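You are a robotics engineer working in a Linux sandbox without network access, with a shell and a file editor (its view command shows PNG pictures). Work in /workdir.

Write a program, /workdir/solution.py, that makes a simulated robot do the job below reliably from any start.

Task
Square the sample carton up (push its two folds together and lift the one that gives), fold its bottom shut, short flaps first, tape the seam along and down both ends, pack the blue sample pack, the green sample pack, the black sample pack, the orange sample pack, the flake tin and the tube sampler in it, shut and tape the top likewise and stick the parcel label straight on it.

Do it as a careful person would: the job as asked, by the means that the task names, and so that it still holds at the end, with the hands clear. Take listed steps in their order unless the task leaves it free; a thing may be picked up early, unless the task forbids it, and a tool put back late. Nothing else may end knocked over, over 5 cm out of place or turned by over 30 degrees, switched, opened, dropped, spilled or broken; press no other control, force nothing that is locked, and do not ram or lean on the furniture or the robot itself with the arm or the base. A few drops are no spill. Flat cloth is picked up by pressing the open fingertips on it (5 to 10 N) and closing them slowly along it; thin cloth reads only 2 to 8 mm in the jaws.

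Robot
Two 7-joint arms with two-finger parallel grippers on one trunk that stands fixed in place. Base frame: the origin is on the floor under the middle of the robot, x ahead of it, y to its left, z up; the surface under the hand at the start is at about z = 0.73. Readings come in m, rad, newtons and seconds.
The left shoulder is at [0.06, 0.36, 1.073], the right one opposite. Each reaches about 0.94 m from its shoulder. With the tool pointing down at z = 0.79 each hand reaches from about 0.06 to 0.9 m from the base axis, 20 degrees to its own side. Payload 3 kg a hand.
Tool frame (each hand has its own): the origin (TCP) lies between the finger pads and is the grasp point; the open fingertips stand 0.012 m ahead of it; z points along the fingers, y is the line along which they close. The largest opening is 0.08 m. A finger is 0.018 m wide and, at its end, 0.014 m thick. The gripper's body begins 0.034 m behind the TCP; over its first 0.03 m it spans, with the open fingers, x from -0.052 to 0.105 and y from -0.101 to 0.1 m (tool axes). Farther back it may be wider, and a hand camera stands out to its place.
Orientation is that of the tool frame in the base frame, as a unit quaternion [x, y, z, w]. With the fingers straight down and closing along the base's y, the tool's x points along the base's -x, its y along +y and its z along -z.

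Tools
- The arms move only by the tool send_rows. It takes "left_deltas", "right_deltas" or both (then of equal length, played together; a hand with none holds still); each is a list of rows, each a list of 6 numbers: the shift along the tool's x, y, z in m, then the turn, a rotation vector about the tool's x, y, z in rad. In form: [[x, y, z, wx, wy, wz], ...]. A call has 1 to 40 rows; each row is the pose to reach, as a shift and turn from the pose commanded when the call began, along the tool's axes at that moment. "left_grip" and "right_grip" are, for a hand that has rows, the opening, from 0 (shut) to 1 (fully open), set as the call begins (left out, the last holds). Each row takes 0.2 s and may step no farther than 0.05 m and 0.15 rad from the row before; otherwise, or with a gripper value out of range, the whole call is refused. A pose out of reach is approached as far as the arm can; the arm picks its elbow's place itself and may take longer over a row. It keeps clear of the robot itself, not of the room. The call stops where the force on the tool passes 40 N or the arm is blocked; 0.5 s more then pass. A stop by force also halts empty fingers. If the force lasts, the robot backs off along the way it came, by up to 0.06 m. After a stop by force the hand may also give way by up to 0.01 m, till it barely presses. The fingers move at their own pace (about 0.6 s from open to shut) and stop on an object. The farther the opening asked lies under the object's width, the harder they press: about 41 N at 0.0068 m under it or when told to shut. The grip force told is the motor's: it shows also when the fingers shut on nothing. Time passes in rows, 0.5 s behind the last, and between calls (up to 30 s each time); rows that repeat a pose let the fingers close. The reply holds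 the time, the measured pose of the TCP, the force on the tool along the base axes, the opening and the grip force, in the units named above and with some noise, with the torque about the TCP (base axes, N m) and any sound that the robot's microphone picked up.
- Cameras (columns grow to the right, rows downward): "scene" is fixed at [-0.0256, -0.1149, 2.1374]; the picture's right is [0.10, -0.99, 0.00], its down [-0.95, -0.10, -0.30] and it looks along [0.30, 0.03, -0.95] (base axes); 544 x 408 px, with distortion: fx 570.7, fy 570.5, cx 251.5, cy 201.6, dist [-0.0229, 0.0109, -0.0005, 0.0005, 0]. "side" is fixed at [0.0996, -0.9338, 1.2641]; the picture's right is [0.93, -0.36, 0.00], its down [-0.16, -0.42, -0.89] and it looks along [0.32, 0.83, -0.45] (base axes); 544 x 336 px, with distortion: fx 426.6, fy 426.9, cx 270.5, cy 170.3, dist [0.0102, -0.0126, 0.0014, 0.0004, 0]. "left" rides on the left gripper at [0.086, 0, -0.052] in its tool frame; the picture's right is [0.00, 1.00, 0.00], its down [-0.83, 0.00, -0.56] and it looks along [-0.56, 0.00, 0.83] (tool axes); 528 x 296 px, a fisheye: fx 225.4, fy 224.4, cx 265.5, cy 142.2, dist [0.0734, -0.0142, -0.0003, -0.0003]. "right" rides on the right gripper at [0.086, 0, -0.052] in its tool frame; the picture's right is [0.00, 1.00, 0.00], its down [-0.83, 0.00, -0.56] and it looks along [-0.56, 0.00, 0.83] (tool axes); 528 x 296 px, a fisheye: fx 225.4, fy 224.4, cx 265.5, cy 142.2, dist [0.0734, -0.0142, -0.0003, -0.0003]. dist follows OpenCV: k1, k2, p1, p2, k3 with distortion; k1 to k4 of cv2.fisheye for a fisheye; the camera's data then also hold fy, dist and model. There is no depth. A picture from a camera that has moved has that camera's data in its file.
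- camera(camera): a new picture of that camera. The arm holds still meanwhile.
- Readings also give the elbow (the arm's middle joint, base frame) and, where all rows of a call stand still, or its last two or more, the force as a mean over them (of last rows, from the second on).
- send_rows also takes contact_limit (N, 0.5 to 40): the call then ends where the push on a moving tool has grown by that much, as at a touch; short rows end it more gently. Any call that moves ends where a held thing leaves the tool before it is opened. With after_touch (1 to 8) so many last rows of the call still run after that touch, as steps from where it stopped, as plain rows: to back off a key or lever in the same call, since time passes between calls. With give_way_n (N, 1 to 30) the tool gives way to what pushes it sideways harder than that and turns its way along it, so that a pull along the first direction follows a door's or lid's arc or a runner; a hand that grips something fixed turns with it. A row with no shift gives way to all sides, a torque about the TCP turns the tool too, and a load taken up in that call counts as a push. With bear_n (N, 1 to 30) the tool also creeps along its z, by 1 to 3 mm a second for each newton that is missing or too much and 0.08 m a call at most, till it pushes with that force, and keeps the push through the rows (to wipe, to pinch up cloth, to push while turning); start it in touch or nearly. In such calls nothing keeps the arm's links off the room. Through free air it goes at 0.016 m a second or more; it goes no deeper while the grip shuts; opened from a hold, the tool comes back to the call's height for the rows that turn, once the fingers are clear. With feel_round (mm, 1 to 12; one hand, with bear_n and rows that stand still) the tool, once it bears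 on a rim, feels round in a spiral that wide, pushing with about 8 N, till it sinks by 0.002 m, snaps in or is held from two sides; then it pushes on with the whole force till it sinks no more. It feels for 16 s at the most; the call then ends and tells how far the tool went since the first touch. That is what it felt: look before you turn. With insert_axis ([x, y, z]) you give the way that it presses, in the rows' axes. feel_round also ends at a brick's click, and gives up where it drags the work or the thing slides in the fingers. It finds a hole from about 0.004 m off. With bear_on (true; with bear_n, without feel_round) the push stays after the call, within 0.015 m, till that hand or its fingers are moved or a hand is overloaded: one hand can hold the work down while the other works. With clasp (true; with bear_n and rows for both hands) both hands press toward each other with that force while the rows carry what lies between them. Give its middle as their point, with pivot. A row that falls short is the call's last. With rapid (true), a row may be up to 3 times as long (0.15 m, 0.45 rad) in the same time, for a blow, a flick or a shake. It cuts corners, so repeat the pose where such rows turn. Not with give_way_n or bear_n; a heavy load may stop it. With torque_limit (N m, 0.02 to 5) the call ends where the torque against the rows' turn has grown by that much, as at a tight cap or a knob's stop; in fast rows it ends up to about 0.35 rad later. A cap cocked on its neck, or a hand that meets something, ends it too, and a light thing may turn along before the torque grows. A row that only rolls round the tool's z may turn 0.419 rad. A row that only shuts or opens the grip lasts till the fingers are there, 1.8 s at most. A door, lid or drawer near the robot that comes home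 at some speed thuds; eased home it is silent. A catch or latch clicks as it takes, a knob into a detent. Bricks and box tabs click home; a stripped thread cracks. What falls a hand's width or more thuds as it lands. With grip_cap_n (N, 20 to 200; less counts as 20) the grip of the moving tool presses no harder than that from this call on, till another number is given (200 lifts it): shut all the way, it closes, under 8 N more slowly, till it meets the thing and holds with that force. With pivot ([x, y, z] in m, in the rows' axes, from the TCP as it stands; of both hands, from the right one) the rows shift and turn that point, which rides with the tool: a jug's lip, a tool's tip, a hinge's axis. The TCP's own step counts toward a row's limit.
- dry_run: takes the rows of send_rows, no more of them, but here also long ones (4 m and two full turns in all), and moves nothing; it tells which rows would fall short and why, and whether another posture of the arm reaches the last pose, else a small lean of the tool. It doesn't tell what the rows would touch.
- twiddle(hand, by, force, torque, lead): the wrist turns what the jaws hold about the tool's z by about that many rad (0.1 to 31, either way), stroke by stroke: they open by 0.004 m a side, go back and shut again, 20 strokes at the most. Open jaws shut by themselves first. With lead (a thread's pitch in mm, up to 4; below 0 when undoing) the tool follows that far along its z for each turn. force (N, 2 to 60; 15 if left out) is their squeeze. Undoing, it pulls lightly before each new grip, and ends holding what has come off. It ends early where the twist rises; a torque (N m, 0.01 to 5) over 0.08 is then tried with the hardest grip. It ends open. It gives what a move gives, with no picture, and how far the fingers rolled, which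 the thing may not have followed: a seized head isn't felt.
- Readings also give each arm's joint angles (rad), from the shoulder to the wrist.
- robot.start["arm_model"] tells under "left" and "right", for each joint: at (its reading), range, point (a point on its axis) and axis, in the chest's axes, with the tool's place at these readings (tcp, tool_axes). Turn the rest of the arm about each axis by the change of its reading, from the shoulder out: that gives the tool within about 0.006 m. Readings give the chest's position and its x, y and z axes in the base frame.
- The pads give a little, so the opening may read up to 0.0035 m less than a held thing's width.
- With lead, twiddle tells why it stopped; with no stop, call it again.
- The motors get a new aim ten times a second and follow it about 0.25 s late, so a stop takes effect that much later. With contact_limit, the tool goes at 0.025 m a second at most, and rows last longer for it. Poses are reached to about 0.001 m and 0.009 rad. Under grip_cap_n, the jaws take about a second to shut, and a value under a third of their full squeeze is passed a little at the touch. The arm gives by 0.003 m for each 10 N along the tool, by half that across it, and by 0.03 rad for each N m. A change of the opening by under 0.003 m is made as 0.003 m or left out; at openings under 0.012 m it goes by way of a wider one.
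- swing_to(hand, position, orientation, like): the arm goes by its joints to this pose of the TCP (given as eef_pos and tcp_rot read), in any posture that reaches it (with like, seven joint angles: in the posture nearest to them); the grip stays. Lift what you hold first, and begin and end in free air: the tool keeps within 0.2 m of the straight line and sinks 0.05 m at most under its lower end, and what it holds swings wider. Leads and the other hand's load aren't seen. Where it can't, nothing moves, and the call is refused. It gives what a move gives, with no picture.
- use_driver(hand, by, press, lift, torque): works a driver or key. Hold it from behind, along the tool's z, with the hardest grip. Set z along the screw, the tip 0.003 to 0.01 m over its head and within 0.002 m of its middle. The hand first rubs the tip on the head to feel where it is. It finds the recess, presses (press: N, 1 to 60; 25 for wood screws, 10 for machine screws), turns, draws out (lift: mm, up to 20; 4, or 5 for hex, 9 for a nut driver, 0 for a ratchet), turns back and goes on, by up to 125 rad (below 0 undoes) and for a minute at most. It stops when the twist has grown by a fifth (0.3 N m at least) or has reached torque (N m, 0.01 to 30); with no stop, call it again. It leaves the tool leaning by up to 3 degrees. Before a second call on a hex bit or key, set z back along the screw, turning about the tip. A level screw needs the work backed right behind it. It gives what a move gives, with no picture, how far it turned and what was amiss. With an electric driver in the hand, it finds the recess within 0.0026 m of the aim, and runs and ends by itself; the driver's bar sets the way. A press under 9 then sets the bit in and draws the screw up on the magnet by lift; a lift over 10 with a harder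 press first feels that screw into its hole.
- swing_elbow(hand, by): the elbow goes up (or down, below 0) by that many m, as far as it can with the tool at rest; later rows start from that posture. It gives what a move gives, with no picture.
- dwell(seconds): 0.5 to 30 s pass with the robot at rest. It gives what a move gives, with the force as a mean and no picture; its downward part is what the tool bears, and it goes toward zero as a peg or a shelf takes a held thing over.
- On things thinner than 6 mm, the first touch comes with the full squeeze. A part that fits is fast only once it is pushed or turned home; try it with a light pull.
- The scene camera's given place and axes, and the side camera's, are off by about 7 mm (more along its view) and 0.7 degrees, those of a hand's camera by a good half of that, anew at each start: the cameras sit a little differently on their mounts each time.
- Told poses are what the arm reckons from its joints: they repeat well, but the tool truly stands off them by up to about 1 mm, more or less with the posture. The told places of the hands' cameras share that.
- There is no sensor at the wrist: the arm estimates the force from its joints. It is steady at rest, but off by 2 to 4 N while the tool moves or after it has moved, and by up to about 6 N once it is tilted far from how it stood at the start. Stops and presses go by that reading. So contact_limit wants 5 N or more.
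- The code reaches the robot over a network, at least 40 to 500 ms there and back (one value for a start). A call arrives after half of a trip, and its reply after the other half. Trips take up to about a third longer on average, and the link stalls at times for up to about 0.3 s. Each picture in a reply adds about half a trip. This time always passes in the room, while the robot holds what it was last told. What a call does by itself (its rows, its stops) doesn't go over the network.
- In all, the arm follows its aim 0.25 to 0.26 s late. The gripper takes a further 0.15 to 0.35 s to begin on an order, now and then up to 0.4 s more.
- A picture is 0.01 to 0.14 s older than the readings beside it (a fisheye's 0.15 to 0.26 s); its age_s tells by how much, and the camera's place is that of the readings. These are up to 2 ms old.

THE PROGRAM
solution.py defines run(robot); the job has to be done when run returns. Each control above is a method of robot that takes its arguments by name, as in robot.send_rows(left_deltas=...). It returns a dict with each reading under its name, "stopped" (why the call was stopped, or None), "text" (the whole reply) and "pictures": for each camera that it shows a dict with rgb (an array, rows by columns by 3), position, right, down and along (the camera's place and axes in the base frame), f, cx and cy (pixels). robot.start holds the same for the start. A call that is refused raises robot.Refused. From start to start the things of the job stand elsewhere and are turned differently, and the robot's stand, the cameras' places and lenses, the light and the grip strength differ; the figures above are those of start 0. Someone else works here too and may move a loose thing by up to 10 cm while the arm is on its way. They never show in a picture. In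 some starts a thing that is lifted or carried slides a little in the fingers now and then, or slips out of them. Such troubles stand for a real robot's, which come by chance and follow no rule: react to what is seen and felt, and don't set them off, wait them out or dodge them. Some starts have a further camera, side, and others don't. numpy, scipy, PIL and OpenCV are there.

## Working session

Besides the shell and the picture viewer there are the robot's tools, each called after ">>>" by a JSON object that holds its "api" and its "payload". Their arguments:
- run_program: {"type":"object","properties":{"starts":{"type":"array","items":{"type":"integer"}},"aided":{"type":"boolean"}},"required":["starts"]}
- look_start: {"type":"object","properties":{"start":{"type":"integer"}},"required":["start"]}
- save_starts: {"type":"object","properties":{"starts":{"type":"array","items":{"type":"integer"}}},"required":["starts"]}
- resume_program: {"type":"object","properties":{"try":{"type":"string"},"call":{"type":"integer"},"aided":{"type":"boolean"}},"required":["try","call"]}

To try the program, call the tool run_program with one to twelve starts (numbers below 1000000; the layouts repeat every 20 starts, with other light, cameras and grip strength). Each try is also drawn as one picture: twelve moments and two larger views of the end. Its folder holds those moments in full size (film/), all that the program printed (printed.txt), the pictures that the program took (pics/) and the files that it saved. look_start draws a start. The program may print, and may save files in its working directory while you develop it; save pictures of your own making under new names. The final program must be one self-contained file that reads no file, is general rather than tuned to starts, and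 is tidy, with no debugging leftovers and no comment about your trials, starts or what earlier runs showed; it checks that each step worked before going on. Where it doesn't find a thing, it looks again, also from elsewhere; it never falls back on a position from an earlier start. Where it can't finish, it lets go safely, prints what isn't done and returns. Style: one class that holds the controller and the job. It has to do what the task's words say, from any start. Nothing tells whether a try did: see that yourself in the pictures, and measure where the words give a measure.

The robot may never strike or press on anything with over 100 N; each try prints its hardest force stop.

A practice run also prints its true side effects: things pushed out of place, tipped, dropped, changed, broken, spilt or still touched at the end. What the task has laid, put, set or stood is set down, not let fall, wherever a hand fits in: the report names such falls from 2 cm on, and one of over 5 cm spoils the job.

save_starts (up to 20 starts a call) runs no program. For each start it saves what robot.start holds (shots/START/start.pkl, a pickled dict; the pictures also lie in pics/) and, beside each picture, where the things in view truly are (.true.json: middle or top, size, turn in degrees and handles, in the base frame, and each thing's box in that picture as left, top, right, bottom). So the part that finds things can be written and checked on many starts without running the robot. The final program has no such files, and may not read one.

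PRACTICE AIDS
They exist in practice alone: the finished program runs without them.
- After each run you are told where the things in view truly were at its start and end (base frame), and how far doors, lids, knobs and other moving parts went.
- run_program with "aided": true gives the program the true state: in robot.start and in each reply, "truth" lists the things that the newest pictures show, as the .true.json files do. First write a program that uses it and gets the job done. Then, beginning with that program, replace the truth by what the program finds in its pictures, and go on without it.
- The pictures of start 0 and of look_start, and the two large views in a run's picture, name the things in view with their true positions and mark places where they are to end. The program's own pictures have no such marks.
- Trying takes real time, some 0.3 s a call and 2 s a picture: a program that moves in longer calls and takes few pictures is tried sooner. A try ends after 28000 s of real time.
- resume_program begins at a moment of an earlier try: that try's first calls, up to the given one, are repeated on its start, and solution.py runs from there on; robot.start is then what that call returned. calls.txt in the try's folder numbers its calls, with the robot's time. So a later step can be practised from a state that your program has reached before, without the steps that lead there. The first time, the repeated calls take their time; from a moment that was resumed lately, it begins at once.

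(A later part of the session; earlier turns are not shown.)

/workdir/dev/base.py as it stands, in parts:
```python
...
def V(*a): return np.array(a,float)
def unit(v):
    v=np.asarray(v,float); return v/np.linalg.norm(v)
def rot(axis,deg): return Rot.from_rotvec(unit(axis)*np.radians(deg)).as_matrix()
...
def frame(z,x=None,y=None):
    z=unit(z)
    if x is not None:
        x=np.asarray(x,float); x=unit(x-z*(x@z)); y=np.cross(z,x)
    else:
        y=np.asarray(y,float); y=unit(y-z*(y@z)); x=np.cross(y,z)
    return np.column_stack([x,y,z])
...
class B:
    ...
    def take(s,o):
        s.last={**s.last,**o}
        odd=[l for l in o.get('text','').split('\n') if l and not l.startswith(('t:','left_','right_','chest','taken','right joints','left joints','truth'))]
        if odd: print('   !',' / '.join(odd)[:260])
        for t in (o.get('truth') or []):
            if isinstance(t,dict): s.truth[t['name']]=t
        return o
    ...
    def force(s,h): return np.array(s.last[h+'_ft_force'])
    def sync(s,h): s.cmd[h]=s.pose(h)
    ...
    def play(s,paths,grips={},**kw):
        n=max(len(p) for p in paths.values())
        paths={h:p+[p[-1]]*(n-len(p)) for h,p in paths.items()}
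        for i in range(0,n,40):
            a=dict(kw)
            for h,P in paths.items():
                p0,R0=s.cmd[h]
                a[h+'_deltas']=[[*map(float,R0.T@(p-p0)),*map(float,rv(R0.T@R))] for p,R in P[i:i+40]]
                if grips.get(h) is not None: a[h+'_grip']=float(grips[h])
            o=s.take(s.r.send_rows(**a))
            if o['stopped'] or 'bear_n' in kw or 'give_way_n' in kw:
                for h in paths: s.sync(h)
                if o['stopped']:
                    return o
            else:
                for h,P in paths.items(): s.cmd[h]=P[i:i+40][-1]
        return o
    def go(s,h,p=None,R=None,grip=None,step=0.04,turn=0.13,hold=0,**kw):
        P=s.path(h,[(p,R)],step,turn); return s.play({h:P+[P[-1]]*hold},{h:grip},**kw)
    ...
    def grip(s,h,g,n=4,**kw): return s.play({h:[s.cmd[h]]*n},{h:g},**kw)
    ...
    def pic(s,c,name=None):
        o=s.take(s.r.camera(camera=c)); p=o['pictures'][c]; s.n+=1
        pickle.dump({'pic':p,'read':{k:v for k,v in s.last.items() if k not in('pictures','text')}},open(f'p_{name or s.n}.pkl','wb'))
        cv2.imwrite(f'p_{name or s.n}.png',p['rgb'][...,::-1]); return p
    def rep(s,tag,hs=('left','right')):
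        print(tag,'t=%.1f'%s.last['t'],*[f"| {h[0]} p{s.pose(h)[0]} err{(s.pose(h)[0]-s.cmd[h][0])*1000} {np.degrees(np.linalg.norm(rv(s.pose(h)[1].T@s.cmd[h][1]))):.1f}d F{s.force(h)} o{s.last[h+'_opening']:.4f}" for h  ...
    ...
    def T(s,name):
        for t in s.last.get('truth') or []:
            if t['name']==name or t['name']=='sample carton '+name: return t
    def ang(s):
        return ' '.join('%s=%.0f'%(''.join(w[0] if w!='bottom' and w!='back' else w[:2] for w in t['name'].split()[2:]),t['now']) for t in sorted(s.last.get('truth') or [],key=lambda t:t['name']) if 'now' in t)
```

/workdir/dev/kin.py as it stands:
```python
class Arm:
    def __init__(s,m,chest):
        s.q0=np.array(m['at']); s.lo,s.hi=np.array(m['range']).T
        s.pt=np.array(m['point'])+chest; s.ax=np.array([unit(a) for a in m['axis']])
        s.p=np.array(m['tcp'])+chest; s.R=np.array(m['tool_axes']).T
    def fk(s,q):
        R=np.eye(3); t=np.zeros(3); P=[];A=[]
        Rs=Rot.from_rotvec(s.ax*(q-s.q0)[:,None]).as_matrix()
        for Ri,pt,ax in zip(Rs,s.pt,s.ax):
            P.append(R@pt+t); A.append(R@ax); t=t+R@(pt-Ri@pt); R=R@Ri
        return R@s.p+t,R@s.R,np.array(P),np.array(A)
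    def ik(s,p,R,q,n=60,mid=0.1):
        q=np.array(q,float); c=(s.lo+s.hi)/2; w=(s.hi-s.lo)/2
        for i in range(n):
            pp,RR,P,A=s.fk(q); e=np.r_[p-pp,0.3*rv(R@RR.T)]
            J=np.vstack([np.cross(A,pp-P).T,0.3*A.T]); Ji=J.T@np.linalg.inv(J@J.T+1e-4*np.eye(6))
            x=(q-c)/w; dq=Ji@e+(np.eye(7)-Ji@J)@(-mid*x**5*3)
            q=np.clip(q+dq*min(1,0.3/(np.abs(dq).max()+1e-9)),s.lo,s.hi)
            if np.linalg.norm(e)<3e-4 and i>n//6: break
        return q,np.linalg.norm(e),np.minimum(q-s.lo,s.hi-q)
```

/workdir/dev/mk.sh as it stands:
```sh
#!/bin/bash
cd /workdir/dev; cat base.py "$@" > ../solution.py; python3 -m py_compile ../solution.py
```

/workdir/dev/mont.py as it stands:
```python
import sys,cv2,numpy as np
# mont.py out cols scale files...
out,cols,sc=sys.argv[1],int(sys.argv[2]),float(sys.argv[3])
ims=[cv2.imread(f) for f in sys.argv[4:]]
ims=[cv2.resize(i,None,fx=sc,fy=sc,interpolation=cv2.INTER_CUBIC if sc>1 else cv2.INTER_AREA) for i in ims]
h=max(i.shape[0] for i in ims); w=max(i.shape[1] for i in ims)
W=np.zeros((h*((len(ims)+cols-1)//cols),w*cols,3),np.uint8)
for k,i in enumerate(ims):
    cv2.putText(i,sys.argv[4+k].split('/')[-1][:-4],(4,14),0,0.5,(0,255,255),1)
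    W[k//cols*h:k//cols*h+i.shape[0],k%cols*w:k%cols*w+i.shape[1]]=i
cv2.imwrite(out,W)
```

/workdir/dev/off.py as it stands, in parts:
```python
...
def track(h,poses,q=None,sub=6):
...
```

View /workdir/v/all0.png

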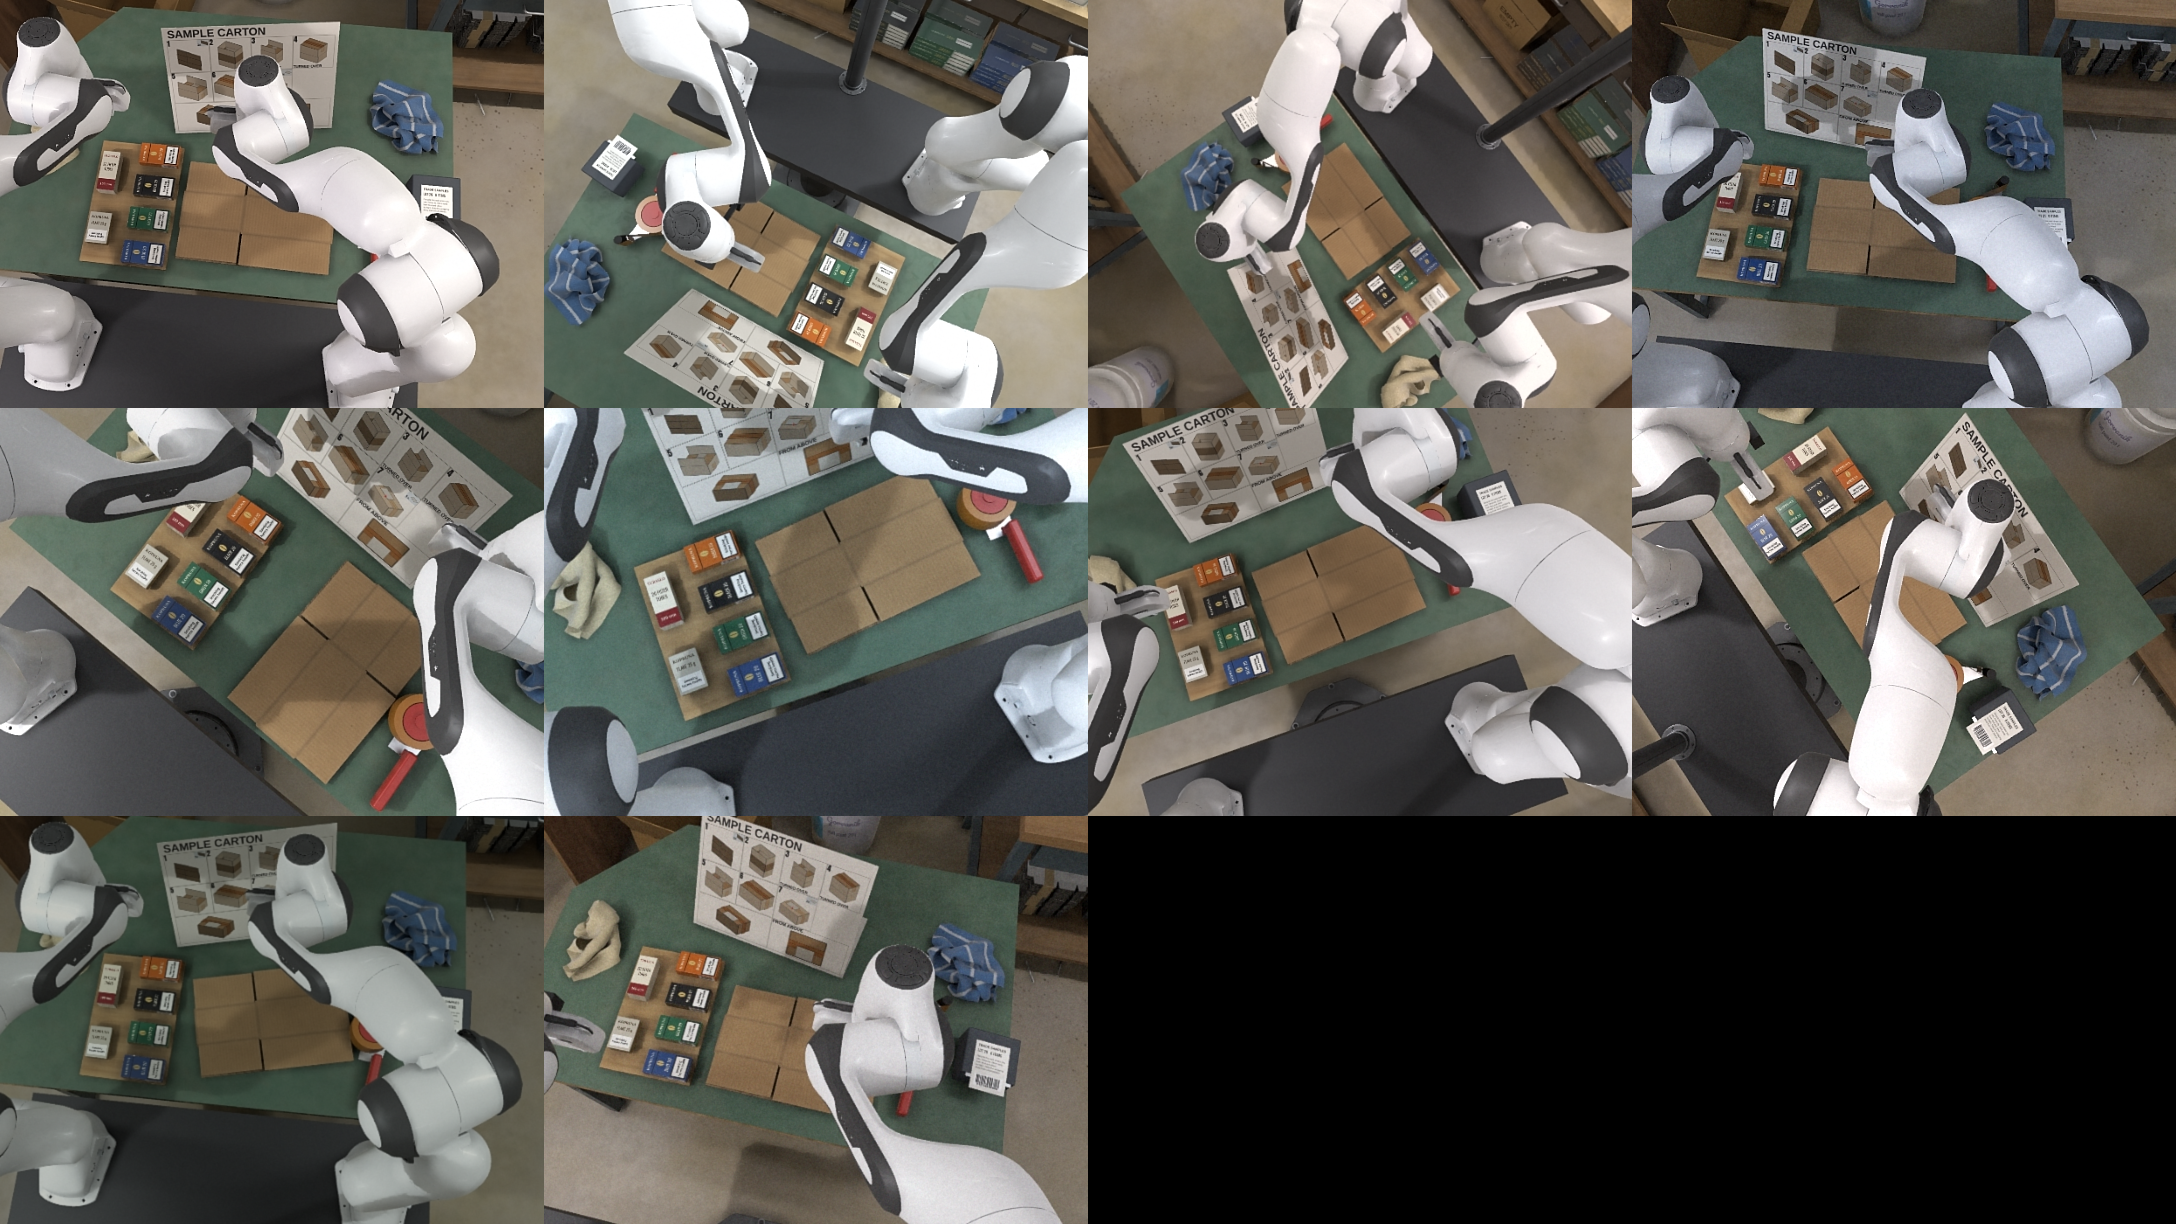

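```bash
cd /workdir; tail -3 runs/005_start6/calls.txt; tail -12 runs/005_start6/printed.txt | cut -c1-250; python3 dev/mont.py v/a.png 2 1.5 runs/005_start6/p_s1.png runs/005_start6/p_s2.png runs/010_start9/p_a.png runs/010_start9/p_b.png
```

```text
60 79.6 s send_rows
61 83.2 s dwell
62 83.2 s camera
    106.6 [0.459, -0.103, 0.732]
th110 t=70.5 | r p[ 0.4487 -0.1669  0.8971] err[ 0.4717  0.3993 -0.9192] 0.1d F[-0.3 -0.2  2.7] o0.0317
    106.6 [0.459, -0.103, 0.732]
b t=72.5 | r p[ 0.4482 -0.1817  0.909 ] err[-0.0283  0.5993 -1.0192] 0.1d F[ 0.6 -2.   2. ] o0.0317
    106.6 [0.459, -0.103, 0.732]
b t=74.5 | r p[ 0.4482 -0.197   0.9208] err[-0.0283  0.2993 -1.2192] 0.1d F[-1.3 -1.4  0.6] o0.0317
    106.6 [0.459, -0.103, 0.732]
b t=76.4 | r p[ 0.4484 -0.2119  0.9328] err[ 0.1717  0.3993 -1.2192] 0.1d F[-1.7 -0.7  1.8] o0.0317
    106.6 [0.459, -0.103, 0.732]
b t=78.4 | r p[ 0.4477 -0.2262  0.9451] err[-0.5283  1.0993 -0.9192] 0.1d F[0.1 0.4 1.6] o0.0317
    106.6 [0.459, -0.103, 0.732]
    106.6 [0.459, -0.103, 0.732]
```

View /workdir/v/a.png

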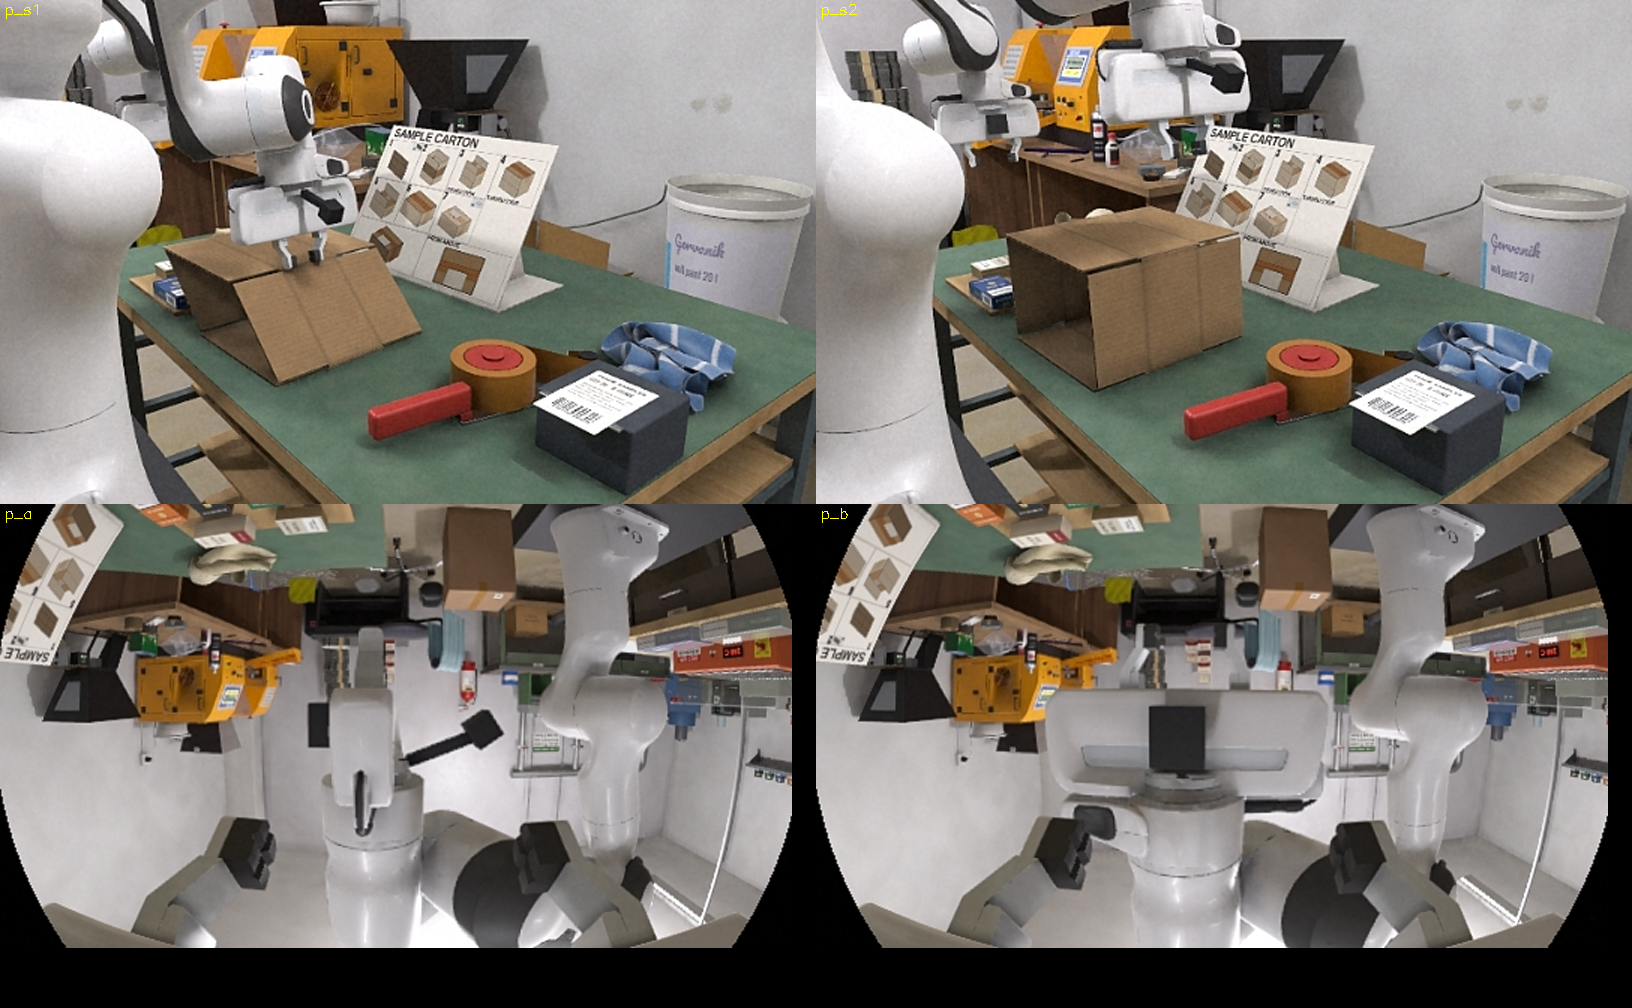

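```bash
cd /workdir/dev; cat > e10.py <<'E'
def run(robot):
    b=B(robot)
    b.pic('side'); c=b.T('sample carton'); print(c, b.ang())
    a=np.radians(c['yaw']); u=V(np.cos(a),np.sin(a),0); v=np.cross(Z,u); o=V(*c['centre'][:2],0.73)
    t=b.T('back bottom flap'); print(t)
    g=V(*t['centre'])-v*0.02
    R=frame(v,x=u)
    b.go('right',g-v*0.07+Z*0.15,rot(u,-45)@R,grip=0.4); b.go('right',g-v*0.06,R,hold=2); b.rep('pre',['right']); print(b.last['right_joint angles'])
    b.go('right',g,R,step=0.015,hold=2); b.grip('right',0,n=6); b.rep('pinch',['right']); print(b.ang())
    b.pic('side','s0')
    # carton centre rides with the hand
    cc=o+Z*0.083; d=g-cc
    W=V(0.46,-0.11,0.73)
    for k,(th,zz) in enumerate(((0,0.03),(30,0.09),(60,0.11),(90,0.09))):
        Q=rot(u,-th); b.go('right',cc+Z*zz+Q@d,Q@R,step=0.02,turn=0.1,hold=3); b.rep(f'th{th}',['right']); b.pic('side',f's{k+1}'); print(b.ang(),b.T('sample carton'))
    Q=rot(u,-90); cc=o+Z*0.1305
    b.go('right',cc+Z*0.002+Q@d,Q@R,step=0.01,hold=3); b.rep('down',['right']); b.grip('right',0.4)
    b.go('right',b.cmd['right'][0]+Z*0.1); b.pic('side','s5'); print(b.ang()); 
    for t in b.last['truth']:
        if 'carton' in t['name']: print(t)
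E
./mk.sh e10.py; python3 - <<'E'
exec(open('/workdir/dev/off.py').read())
u=V(0,-1,0);v=X
print(rot(u,-90)@v)
for sx in(1,-1):
  for x in (0.27,0.35,0.5):
    R=frame(v,x=u*sx); g=V(x,-0.1,0.895)
    for q,e,m in track('right',[(g+V(0,0,0.15),rot(u,-45)@R),(g-v*0.06,R),(g,R),(g+V(0.19,0,0.1),rot(u,-90)@R)]): print(sx,x,q.round(2),round(e,4),m.min().round(2))
E
```

```text
[ 0.  0. -1.]
1 0.27 [ 0.93 -0.85  0.22  3.   -0.81  0.76  0.08] 0.0001 0.03
1 0.27 [ 1.1   0.3   0.65  2.83 -1.42  1.76  1.54] 0.0088 0.2
1 0.27 [ 1.01  0.27  0.52  2.86 -1.64  1.7   1.51] 0.0001 0.18
1 0.27 [ 0.94 -0.12 -0.36  2.41 -0.06  0.84 -0.95] 0.0001 0.63
1 0.35 [ 0.68 -0.65  0.16  2.9  -1.01  0.54  0.07] 0.0001 0.14
1 0.35 [ 0.47  0.4   0.93  2.87 -1.8   1.87  1.47] 0.0001 0.17
1 0.35 [ 0.44  0.34  0.76  2.84 -1.99  1.76  1.43] 0.0001 0.2
1 0.35 [ 0.19  0.09  0.31  2.17 -0.03  0.89 -1.05] 0.0001 0.86
1 0.5 [ 0.44 -0.23  0.08  2.55 -1.28  0.36  0.09] 0.0 0.48
1 0.5 [ 0.59  0.31  0.36  2.72 -2.22  1.58  1.41] 0.0001 0.31
1 0.5 [ 0.61  0.35  0.19  2.61 -2.35  1.48  1.39] 0.0001 0.43
1 0.5 [ 0.08  0.5   0.37  1.6  -0.2   1.08 -1.06] 0.0001 1.23
-1 0.27 [ 0.19 -1.57  1.29  2.98  0.98  0.89  2.02] 0.0003 0.06
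-1 0.27 [ 1.21 -1.73  2.69  2.91  1.21  1.27  2.08] 0.34 0.0
-1 0.27 [ 0.88 -1.73  2.74  2.92  1.32  0.91  2.08] 0.339 0.0
-1 0.27 [-0.96 -0.9   1.39  2.33  0.95  1.24  1.47] 0.1361 0.61
-1 0.35 [-0.13 -1.32  1.31  2.88  1.11  0.62  1.78] 0.0003 0.15
-1 0.35 [ 0.71 -1.73  2.71  2.92  1.33  0.74  2.08] 0.3051 0.0
-1 0.35 [ 0.17 -1.73  2.58  2.84  1.42  0.28  2.08] 0.2994 0.0
-1 0.35 [-1.27 -0.87  1.56  2.1   0.94  1.25  1.44] 0.0002 0.64
-1 0.5 [-0.7  -0.81  1.45  2.58  1.1   0.22  1.48] 0.0003 0.46
-1 0.5 [-0.56 -1.73  2.22  2.39  2.41 -0.14  1.45] 0.0755 0.0
-1 0.5 [-0.71 -1.73  2.1   2.28  2.58 -0.04  1.25] 0.1218 0.0
-1 0.5 [-1.83 -1.04  1.77  1.53  1.02  1.41  1.44] 0.0074 0.63
```

>>> {"api": "resume_program", "payload": {"try": "005_start6", "call": 62, "aided": true}}

```text
start 6: the program ran to its end; ended at 106 s after 18 calls; force stops 3, the hardest at 48 N; side effects: none; picture: runs/011_start6/film.png
truly, at the start (base frame, m): sample carton middle [0.462, -0.043, 0.732], turned -86.0 degrees; sample pack middle [0.351, 0.16, 0.752], turned 0.0 degrees; sample carton inside top [0.417, -0.046, 0.813], turned -86.0 degrees; sample pack middle [0.439, 0.16, 0.752], turned 0.0 degrees; sample pack middle [0.527, 0.16, 0.752], turned 0.0 degrees; sample pack middle [0.615, 0.16, 0.752], turned 0.0 degrees; flake tin middle [0.402, 0.282, 0.753], turned -90.0 degrees; tube sampler middle [0.552, 0.282, 0.757], turned -90.0 degrees; parcel label middle [0.527, -0.57, 0.805], turned -89.0 degrees; sample board middle [0.482, 0.212, 0.735], turned -90.0 degrees; sample carton back top flap middle [0.564, -0.196, 0.741], turned to 0.1 degrees (shut 90.0, open 0.0); sample carton back wall middle [0.473, -0.202, 0.741], turned to 178.0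 degrees (shut 90.0, open 0.0); red tape gun middle [0.509, -0.404, 0.759], turned -8.0 degrees; sample carton right wall middle [0.475, -0.237, 0.735], turned to 2.0 degrees (shut 90.0, open 0.0); muslin middle [0.663, 0.44, 0.752], its own corners [[0.67, 0.476, 0.731], [0.763, 0.472, 0.75], [0.599, 0.44, 0.772], [0.529, 0.456, 0.735]], 20% lying open; sample carton back bottom flap middle [0.382, -0.209, 0.741], turned to 0.1 degrees (shut 90.0, open 0.0)
truly, at the end (base frame, m): sample carton middle [0.459, -0.103, 0.732], turned -87.0 degrees; sample pack middle [0.353, 0.168, 0.752], turned 2.0 degrees; sample pack middle [0.443, 0.187, 0.752], turned -2.0 degrees; sample pack middle [0.528, 0.175, 0.752], turned 1.0 degrees; sample pack middle [0.616, 0.175, 0.752], turned 1.0 degrees; flake tin middle [0.401, 0.292, 0.753], turned -88.0 degrees; tube sampler middle [0.551, 0.296, 0.757], turned -89.0 degrees; parcel label middle [0.527, -0.57, 0.805], turned -89.0 degrees; sample carton back top flap middle [0.55, -0.091, 0.895], turned to 0.1 degrees (shut 90.0, open 0.0); sample carton back wall middle [0.458, -0.095, 0.895], turned to 87.4 degrees (shut 90.0, open 0.0); sample carton left top flap middle [0.54, 0.022, 0.814], turned to 0.1 degrees (shut 90.0, open 0.0); sample carton right top flap middle [0.552, -0.211, 0.813], turned to -0.1 degrees (shut 90.0, open 0.0); sample carton back bottom flap middle [0.367, -0.1, 0.895], turned to 0.1 degrees (shut 90.0, open 0.0); sample carton left wall middle [0.453, 0.018, 0.814], turned to 92.6 degrees (shut 90.0, open 0.0); sample carton right wall middle [0.465, -0.216, 0.814], turned to 92.6 degrees (shut 90.0, open 0.0); sample board middle [0.483, 0.225, 0.735], turned -88.0 degrees
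truly, parts that move: sample carton back top flap turns from 90 (shut) to 0 (open) degrees: 0.1 at the start, 0.1 to 0.1 on the way, 0.1 at the end; sample carton back wall turns from 90 (shut) to 0 (open) degrees: 178 at the start, 45 to 178 on the way, 87.4 at the end; sample carton right wall turns from 90 (shut) to 0 (open) degrees: 2 at the start, 2 to 135.1 on the way, 92.6 at the end; sample carton back bottom flap turns from 90 (shut) to 0 (open) degrees: 0.1 at the start, 0.1 to 0.1 on the way, 0.1 at the end; sample carton left wall turns from 90 (shut) to 0 (open) degrees: 106.7 at the start, 92.6 to 106.7 on the way, 92.6 at the end; sample carton left top flap turns from 90 (shut) to 0 (open) degrees: 0.1 at the start, 0.1 to 0.1 on the way, 0.1 at the end; sample carton right bottom flap turns from 90 (shut) to 0 (open) degrees: 0.5 at the start, 0.5 to 0.5 on the way, 0.5 at the end; sample carton left bottom flap turns from 90 (shut) to 0 (open) degrees: 0.1 at the start, 0.1 to 0.1 on the way, 0.1 at the end
1.0396] err[ 54.1739   3.2067 -21.1497] 35.2d F[-0.6 -2.   2.2] o0.0000
babof=0 batf=0 baw=87 ltf=0 lw=93 rtf=-0 rw=93 {'name': 'sample carton', 'centre': [0.459, -0.103, 0.732], 'size': [0.23, 0.101, 0.004], 'yaw': -87.0, 'tilt': 0, 'foot_top_z': [0.73, 0.733]}
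   ! stops so far: 5, the hardest at 56 N
th90 t=100.3 | r p[ 0.5557 -0.09    0.9627] err[ 15.2212   0.9084 -52.0169] 35.4d F[-1.9 -2.8  0.8] o0.0000
babof=0 batf=0 baw=87 ftf=0 ltf=0 lw=93 rtf=-0 rw=93 {'name': 'sample carton', 'centre': [0.459, -0.103, 0.732], 'size': [0.23, 0.101, 0.004], 'yaw': -87.0, 'tilt': 0, 'foot_top_z': [0.73, 0.733]}
   ! stops so far: 5, the hardest at 56 N
down t=102.6 | r p[ 0.5322 -0.0913  0.9306] err[ -8.2788  -0.3916 -43.6169] 35.4d F[ 0.3 -0.8  2.5] o0.0000
   ! stops so far: 5, the hardest at 56 N
   ! stops so far: 5, the hardest at 56 N
babof=0 batf=0 baw=87 ltf=0 lw=93 rtf=-0 rw=93
{'name': 'sample carton', 'centre': [0.459, -0.103, 0.732], 'size': [0.23, 0.101, 0.004], 'yaw': -87.0, 'tilt': 0, 'foot_top_z': [0.73, 0.733]}
{'name': 'sample carton back top flap', 'centre': [0.55, -0.091, 0.895], 'handles': [[0.582, -0.089, 0.895]], 'moves': 'turns', 'axis': [-0.05, 1.0, 0.0], 'pivot': [0.509, -0.093, 0.895], 'now': 0.1, 'shut_open': [90.0, 0.0]}
{'name': 'sample carton back wall', 'centre': [0.458, -0.095, 0.895], 'moves': 'turns', 'axis': [-1.0, -0.05, 0.0], 'pivot': [0.464, -0.21, 0.893], 'now': 87.4, 'shut_open': [90.0, 0.0]}
{'name': 'sample carton left top flap', 'centre': [0.54, 0.022, 0.814], 'handles': [[0.572, 0.024, 0.814]], 'moves': 'turns', 'axis': [0.0, -0.05, -1.0], 'pivot': [0.499, 0.02, 0.814], 'now': 0.1, 'shut_open': [90.0, 0.0]}
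{'name': 'sample carton right top flap', 'centre': [0.552, -0.211, 0.813], 'handles': [[0.584, -0.21, 0.813]], 'moves': 'turns', 'axis': [0.0, 0.05, 1.0], 'pivot': [0.511, -0.213, 0.813], 'now': -0.1, 'shut_open': [90.0, 0.0]}
{'name': 'sample carton back bottom flap', 'centre': [0.367, -0.1, 0.895], 'handles': [[0.337, -0.139, 0.895]], 'moves': 'turns', 'axis': [0.05, -1.0, 0.0], 'pivot': [0.408, -0.098, 0.895], 'now': 0.1, 'shut_open': [90.0, 0.0]}
{'name': 'sample carton left wall', 'centre': [0.453, 0.018, 0.814], 'moves': 'turns', 'axis': [-1.0, -0.05, 0.0], 'pivot': [0.453, 0.02, 0.894], 'now': 92.6, 'shut_open': [90.0, 0.0]}
{'name': 'sample carton right wall', 'centre': [0.465, -0.216, 0.814], 'moves': 'turns', 'axis': [-1.0, -0.05, 0.0], 'pivot': [0.465, -0.218, 0.733], 'now': 92.6, 'shut_open': [90.0, 0.0]}
```

```bash
cd /workdir; head -20 runs/011_start6/printed.txt | cut -c1-300;  python3 dev/mont.py v/a.png 3 1 runs/011_start6/p_s[0-5].png
```

```text
{'name': 'sample carton', 'centre': [0.459, -0.103, 0.732], 'size': [0.23, 0.101, 0.004], 'yaw': -87.0, 'tilt': 0, 'foot_top_z': [0.73, 0.733]} babof=0 batf=0 baw=87 rbof=0 rtf=-0 rw=93
{'name': 'sample carton back bottom flap', 'centre': [0.367, -0.1, 0.895], 'handles': [[0.337, -0.139, 0.895]], 'moves': 'turns', 'axis': [0.05, -1.0, 0.0], 'pivot': [0.408, -0.098, 0.895], 'now': 0.1, 'shut_open': [90.0, 0.0]}
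   ! stops so far: 5, the hardest at 56 N
   ! right hand out of reach, approached as far as the arm can: row 2 (row 2: joint 4 at its end (1 is at the shoulder); short by 0.011 m and 0.052 rad) / stops so far: 5, the hardest at 56 N
pre t=87.0 | r p[ 0.2799 -0.1037  1.0124] err[ -7.2096   0.4869 117.4   ] 35.3d F[ 1.1 -0.2  0.8] o0.0317
[1.67, -0.829, -0.492, 3.032, -1.515, 1.204, 0.546]
   ! stops so far: 5, the hardest at 56 N
   ! stops so far: 5, the hardest at 56 N
pinch t=91.0 | r p[ 0.3291 -0.1014  0.9771] err[-17.9274  -0.3533  82.1   ] 35.3d F[-1.4  0.2  0.3] o0.0000
babof=0 batf=0 baw=87 fbof=0 lbof=0 lw=93 rbof=0 rw=93
   ! stops so far: 5, the hardest at 56 N
th0 t=92.7 | r p[ 0.3459 -0.1008  1.0022] err[-1.1274  0.2467 77.2   ] 35.3d F[ 0.3 -0.1  1. ] o0.0000
babof=0 batf=0 baw=87 lbof=0 lw=93 rbof=0 rw=93 {'name': 'sample carton', 'centre': [0.459, -0.103, 0.732], 'size': [0.23, 0.101, 0.004], 'yaw': -87.0, 'tilt': 0, 'foot_top_z': [0.73, 0.733]}
   ! stops so far: 5, the hardest at 56 N
th30 t=95.2 | r p[ 0.4523 -0.0952  1.0554] err[49.3821  2.9176 25.5275] 35.2d F[ 0.1 -1.9  0.9] o0.0000
babof=0 batf=0 baw=87 lbof=0 lw=93 rbof=0 rw=93 {'name': 'sample carton', 'centre': [0.459, -0.103, 0.732], 'size': [0.23, 0.101, 0.004], 'yaw': -87.0, 'tilt': 0, 'foot_top_z': [0.73, 0.733]}
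   ! stops so far: 5, the hardest at 56 N
th60 t=97.8 | r p[ 0.5279 -0.0912  1.0396] err[ 54.1739   3.2067 -21.1497] 35.2d F[-0.6 -2.   2.2] o0.0000
babof=0 batf=0 baw=87 ltf=0 lw=93 rtf=-0 rw=93 {'name': 'sample carton', 'centre': [0.459, -0.103, 0.732], 'size': [0.23, 0.101, 0.004], 'yaw': -87.0, 'tilt': 0, 'foot_top_z': [0.73, 0.733]}
   ! stops so far: 5, the hardest at 56 N
```

View /workdir/v/a.png

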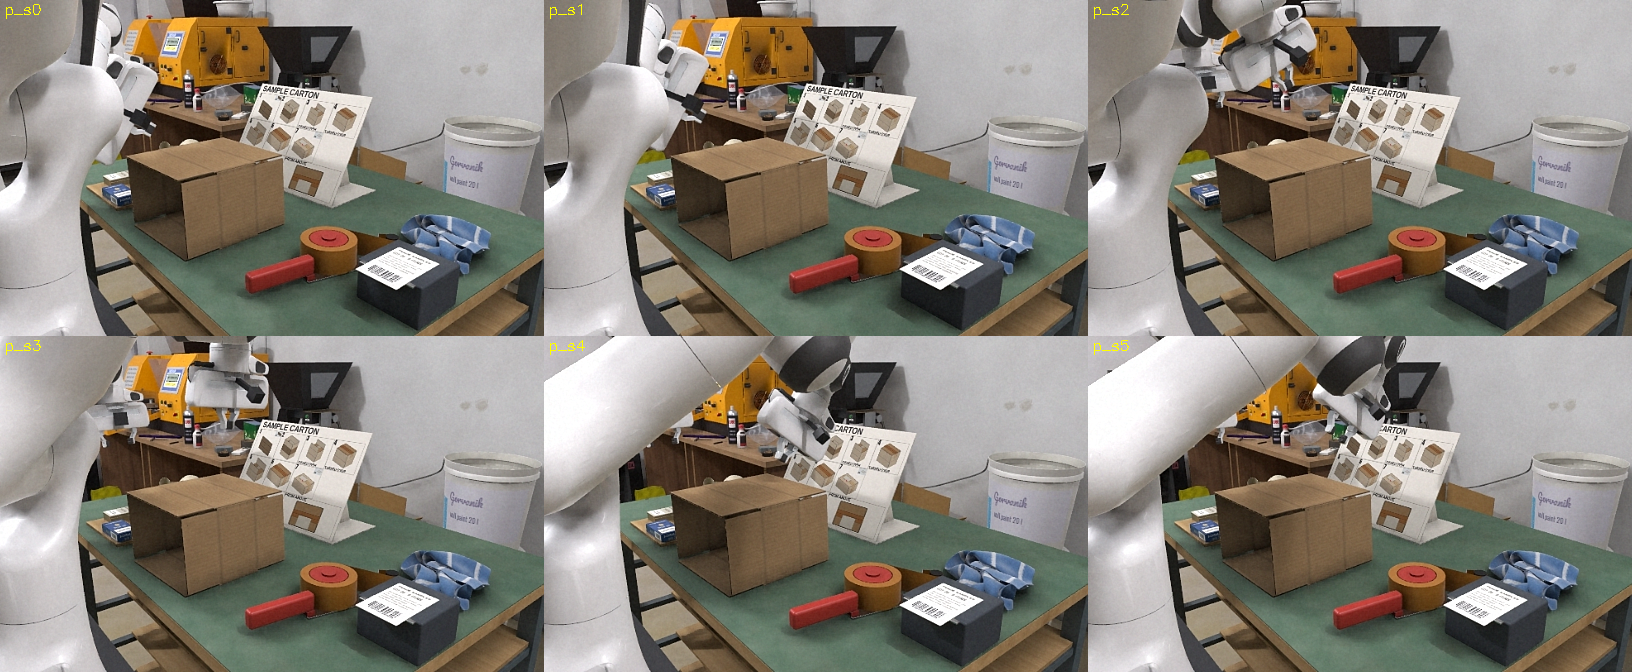

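```bash
cd /workdir/dev; python3 - <<'E'
s=open('base.py').read()
s=s.replace("""            if o['stopped'] or 'bear_n' in kw or 'give_way_n' in kw:
                for h in paths: s.sync(h)
                if o['stopped']:
                    return o""","""            if 'out of reach' in o['text']:
                raise RuntimeError('short '+o['text'][-300:])
            if o['stopped'] or 'bear_n' in kw or 'give_way_n' in kw:
                for h in paths: s.sync(h)
                if o['stopped']:
                    return o""")
s=s.replace("'left joints','truth'))]","'left joints','truth','stops so far'))]")
open('base.py','w').write(s)
s=open('e10.py').read()
s=s.replace("b.go('right',g-v*0.07+Z*0.15,rot(u,-45)@R,grip=0.4); b.go('right',g-v*0.06,R,hold=2)","b.go('right',g+Z*0.13+v*0.05-u*0.1,rot(u,-60)@R,grip=0.4); b.go('right',g+Z*0.11-u*0.1,R); b.go('right',g-v*0.04-u*0.05+Z*0.1,R);b.go('right',g-v*0.06,R,hold=2)")
s=s.replace("""    for t in b.last['truth']:
        if 'carton' in t['name']: print(t)""","""    print(b.T('sample carton'),b.T('back wall'))""")
open('e10.py','w').write(s)
E
./mk.sh e10.py
```

```text
(no output)
```

>>> {"api": "resume_program", "payload": {"try": "005_start6", "call": 62, "aided": true}}

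```text
start 6: the program ran to its end; ended at 113 s after 20 calls; force stops 0; side effects: none; picture: runs/012_start6/film.png
truly, at the start (base frame, m): sample carton middle [0.462, -0.043, 0.732], turned -86.0 degrees; sample pack middle [0.351, 0.16, 0.752], turned 0.0 degrees; sample carton inside top [0.417, -0.046, 0.813], turned -86.0 degrees; sample pack middle [0.439, 0.16, 0.752], turned 0.0 degrees; sample pack middle [0.527, 0.16, 0.752], turned 0.0 degrees; sample pack middle [0.615, 0.16, 0.752], turned 0.0 degrees; flake tin middle [0.402, 0.282, 0.753], turned -90.0 degrees; tube sampler middle [0.552, 0.282, 0.757], turned -90.0 degrees; parcel label middle [0.527, -0.57, 0.805], turned -89.0 degrees; sample board middle [0.482, 0.212, 0.735], turned -90.0 degrees; sample carton back top flap middle [0.564, -0.196, 0.741], turned to 0.1 degrees (shut 90.0, open 0.0); sample carton back wall middle [0.473, -0.202, 0.741], turned to 178.0 degrees (shut 90.0, open 0.0); red tape gun middle [0.509, -0.404, 0.759], turned -8.0 degrees; sample carton right wall middle [0.475, -0.237, 0.735], turned to 2.0 degrees (shut 90.0, open 0.0); muslin middle [0.663, 0.44, 0.752], its own corners [[0.67, 0.476, 0.731], [0.763, 0.472, 0.75], [0.599, 0.44, 0.772], [0.529, 0.456, 0.735]], 20% lying open; sample carton back bottom flap middle [0.382, -0.209, 0.741], turned to 0.1 degrees (shut 90.0, open 0.0)
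truly, at the end (base frame, m): sample carton middle [0.379, -0.092, 0.861], turned -87.0 degrees; sample pack middle [0.353, 0.168, 0.752], turned 2.0 degrees; sample carton inside top [0.46, -0.088, 0.906], turned -87.0 degrees; sample pack middle [0.443, 0.187, 0.752], turned -2.0 degrees; sample pack middle [0.528, 0.175, 0.752], turned 1.0 degrees; sample pack middle [0.616, 0.175, 0.752], turned 1.0 degrees; flake tin middle [0.401, 0.292, 0.753], turned -88.0 degrees; tube sampler middle [0.551, 0.296, 0.757], turned -89.0 degrees; parcel label middle [0.527, -0.57, 0.805], turned -89.0 degrees; sample carton back bottom flap middle [0.543, -0.092, 0.953], turned to -0.3 degrees (shut 90.0, open 0.0); sample carton right bottom flap middle [0.466, -0.208, 0.949], turned to 0.5 degrees (shut 90.0, open 0.0); sample carton left bottom flap middle [0.455, 0.025, 0.949], turned to 0.1 degrees (shut 90.0, open 0.0); sample carton front bottom flap middle [0.379, -0.092, 0.953], turned to 0.3 degrees (shut 90.0, open 0.0); sample carton back wall middle [0.542, -0.092, 0.861], turned to 92.8 degrees (shut 90.0, open 0.0); sample carton right wall middle [0.466, -0.209, 0.861], turned to 87.2 degrees (shut 90.0, open 0.0); sample carton left wall middle [0.455, 0.025, 0.861], turned to 87.2 degrees (shut 90.0, open 0.0)
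truly, parts that move: sample carton back top flap turns from 90 (shut) to 0 (open) degrees: 0.1 at the start, 0.1 to 0.1 on the way, 0.1 at the end; sample carton back wall turns from 90 (shut) to 0 (open) degrees: 178 at the start, 87.4 to 178 on the way, 92.8 at the end; sample carton right wall turns from 90 (shut) to 0 (open) degrees: 2 at the start, 2 to 92.6 on the way, 87.2 at the end; sample carton back bottom flap turns from 90 (shut) to 0 (open) degrees: 0.1 at the start, -2.6 to 1.4 on the way, -0.3 at the end; sample carton right bottom flap turns from 90 (shut) to 0 (open) degrees: 0.5 at the start, 0.5 to 0.5 on the way, 0.5 at the end; sample carton right top flap turns from 90 (shut) to 0 (open) degrees: -0.1 at the start, -0.1 to -0.1 on the way, -0.1 at the end; sample carton left bottom flap turns from 90 (shut) to 0 (open) degrees: 0.1 at the start, 0.1 to 0.1 on the way, 0.1 at the end; sample carton left wall turns from 90 (shut) to 0 (open) degrees: 92.6 at the start, 87.1 to 92.6 on the way, 87.2 at the end
{'name': 'sample carton', 'centre': [0.459, -0.103, 0.732], 'size': [0.23, 0.101, 0.004], 'yaw': -87.0, 'tilt': 0, 'foot_top_z': [0.73, 0.733]} babof=0 batf=0 baw=87 rbof=0 rtf=-0 rw=93
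{'name': 'sample carton back bottom flap', 'centre': [0.367, -0.1, 0.895], 'handles': [[0.337, -0.139, 0.895]], 'moves': 'turns', 'axis': [0.05, -1.0, 0.0], 'pivot': [0.408, -0.098, 0.895], 'now': 0.1, 'shut_open': [90.0, 0.0]}
pre t=94.6 | r p[ 0.2872 -0.1035  0.8944] err[ 0.0904  0.6869 -0.6   ] 0.2d F[ 0.5 -1.6  1.4] o0.0317
[0.571, 0.337, 0.846, 2.901, -1.815, 1.812, 1.497]
pinch t=98.6 | r p[ 0.3476 -0.1009  0.8947] err[ 0.5726  0.1467 -0.3   ] 0.2d F[-0.5  0.4  5.1] o0.0030
babof=0 batf=0 baw=87 fbof=0 lbof=0 lw=93 rbof=0 rw=93
th0 t=100.3 | r p[ 0.3473 -0.1006  0.9245] err[ 0.2726  0.4467 -0.5   ] 0.3d F[-0.4 -0.6 -0.6] o0.0030
babof=1 batf=0 baw=90 fbof=0 lbof=0 lw=90 rbof=0 rw=90 {'name': 'sample carton', 'centre': [0.453, -0.097, 0.759], 'size': [0.23, 0.101, 0.004], 'yaw': -87.0, 'tilt': 2, 'foot_top_z': [0.755, 0.762]}
th30 t=102.8 | r p[ 0.4033 -0.0978  1.0293] err[ 0.3821  0.3176 -0.5725] 0.2d F[-1.3  0.6 -1.8] o0.0030
babof=1 baw=91 fbof=0 lbof=0 lw=89 rbof=0 rw=89 {'name': 'sample carton', 'centre': [0.415, -0.094, 0.833], 'size': [0.23, 0.101, 0.004], 'yaw': -87.0, 'tilt': 31, 'foot_top_z': [0.805, 0.861]}
th60 t=105.3 | r p[ 0.4743 -0.0942  1.0602] err[ 0.5739  0.2067 -0.5497] 0.4d F[-0.2 -3.1 -0.1] o0.0030
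babof=-1 baw=92 fbof=0 lbof=0 lw=88 rbof=0 rw=88 {'name': 'sample carton', 'centre': [0.391, -0.092, 0.88], 'size': [0.23, 0.101, 0.004], 'yaw': -87.0, 'tilt': 59, 'foot_top_z': [0.836, 0.924]}
th90 t=107.8 | r p[ 0.5409 -0.0907  1.0142] err[ 0.4212  0.2084 -0.5169] 0.5d F[ 0.2 -0.5 -0.5] o0.0030
babof=-3 baw=93 fbof=0 lbof=0 lw=87 rbof=0 rw=87 {'name': 'sample carton', 'centre': [0.381, -0.091, 0.895], 'size': [0.23, 0.101, 0.004], 'yaw': -87.0, 'tilt': 87, 'foot_top_z': [0.844, 0.946]}
down t=110.2 | r p[ 0.5408 -0.0908  0.9738] err[ 0.3212  0.1084 -0.4169] 0.1d F[-0.9 -1.6  1.9] o0.0030
babof=-0 baw=93 fbof=0 lbof=0 lw=87 rbof=0 rw=87
{'name': 'sample carton', 'centre': [0.379, -0.092, 0.861], 'size': [0.23, 0.101, 0.004], 'yaw': -87.0, 'tilt': 90, 'foot_top_z': [0.811, 0.912]} {'name': 'sample carton back wall', 'centre': [0.542, -0.092, 0.861], 'moves': 'turns', 'axis': [0.0, 0.0, 1.0], 'pivot': [0.546, -0.206, 0.861], 'now': 92.8, 'shut_open': [90.0, 0.0]}
```

```bash
cd /workdir/dev; cat >> base.py <<'E'

    def box(s):
        c=s.T('sample carton'); w=s.T('back wall')
        return c,w
E
cat > e11.py <<'E'
def run(robot):
    b=B(robot)
    b.pic('side'); print(b.ang())
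    u=unit(V(0.052,-1,0)); v=np.cross(Z,u); o=V(0.4605,-0.092,0.9115)   # rim centre
    RL=frame(-Z,x=-v); pl=V(0.455,0.025,0.975)
    b.go('right',V(0.47,-0.26,1.06),frame(-Z,x=-v),grip=0)
    b.go('left',pl+Z*0.08,RL,grip=0.4); b.go('left',pl,RL,step=0.02,hold=1); b.grip('left',0,n=6); print(b.ang())
    hinge=V(0.466,-0.207,0.9115)
    def tip(th,r):
        t=np.radians(th); d=-u*np.sin(t)+Z*np.cos(t); n=u*np.cos(t)+Z*np.sin(t); return hinge+d*r+n*0.004
    RR=rot(u,-20)@rot(v,-35)@frame(-Z,x=-v); print(RR)
    def T(th,r): return tip(th,r)-RR[:,2]*0.008+u*0.012*np.cos(np.radians(th))
    b.go('right',T(0,0.06)+u*0.03+Z*0.03,RR); b.go('right',T(0,0.06)+u*0.01,RR,hold=4); f0=b.force('right'); b.pic('side','s0')
    done=0
    for top in (30,60,90,110,135,150):
        for th in range(10,top+1,10):
            b.go('right',T(th,0.06 if th<=60 else max(0.025,0.06-(th-60)*0.0006)),step=0.01,hold=0 if th<top-5 else 4)
        print(top,b.ang(),(b.force('right')-f0)@np.column_stack([u,v,Z]),b.last['stopped'])
        if top in(90,135): b.pic('side',f's{top}')
        b.go('right',b.cmd['right'][0]+u*0.04+Z*0.06,hold=3); print('   rest',b.ang())
        b.go('right',T(0,0.06)+u*0.01,hold=1)
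    b.take(robot.dwell(seconds=20)); print('   rest',b.ang()); b.pic('side','s9')
E
./mk.sh e11.py; tail -1 ../runs/012_start6/calls.txt
```

```text
82 113.2 s camera
```

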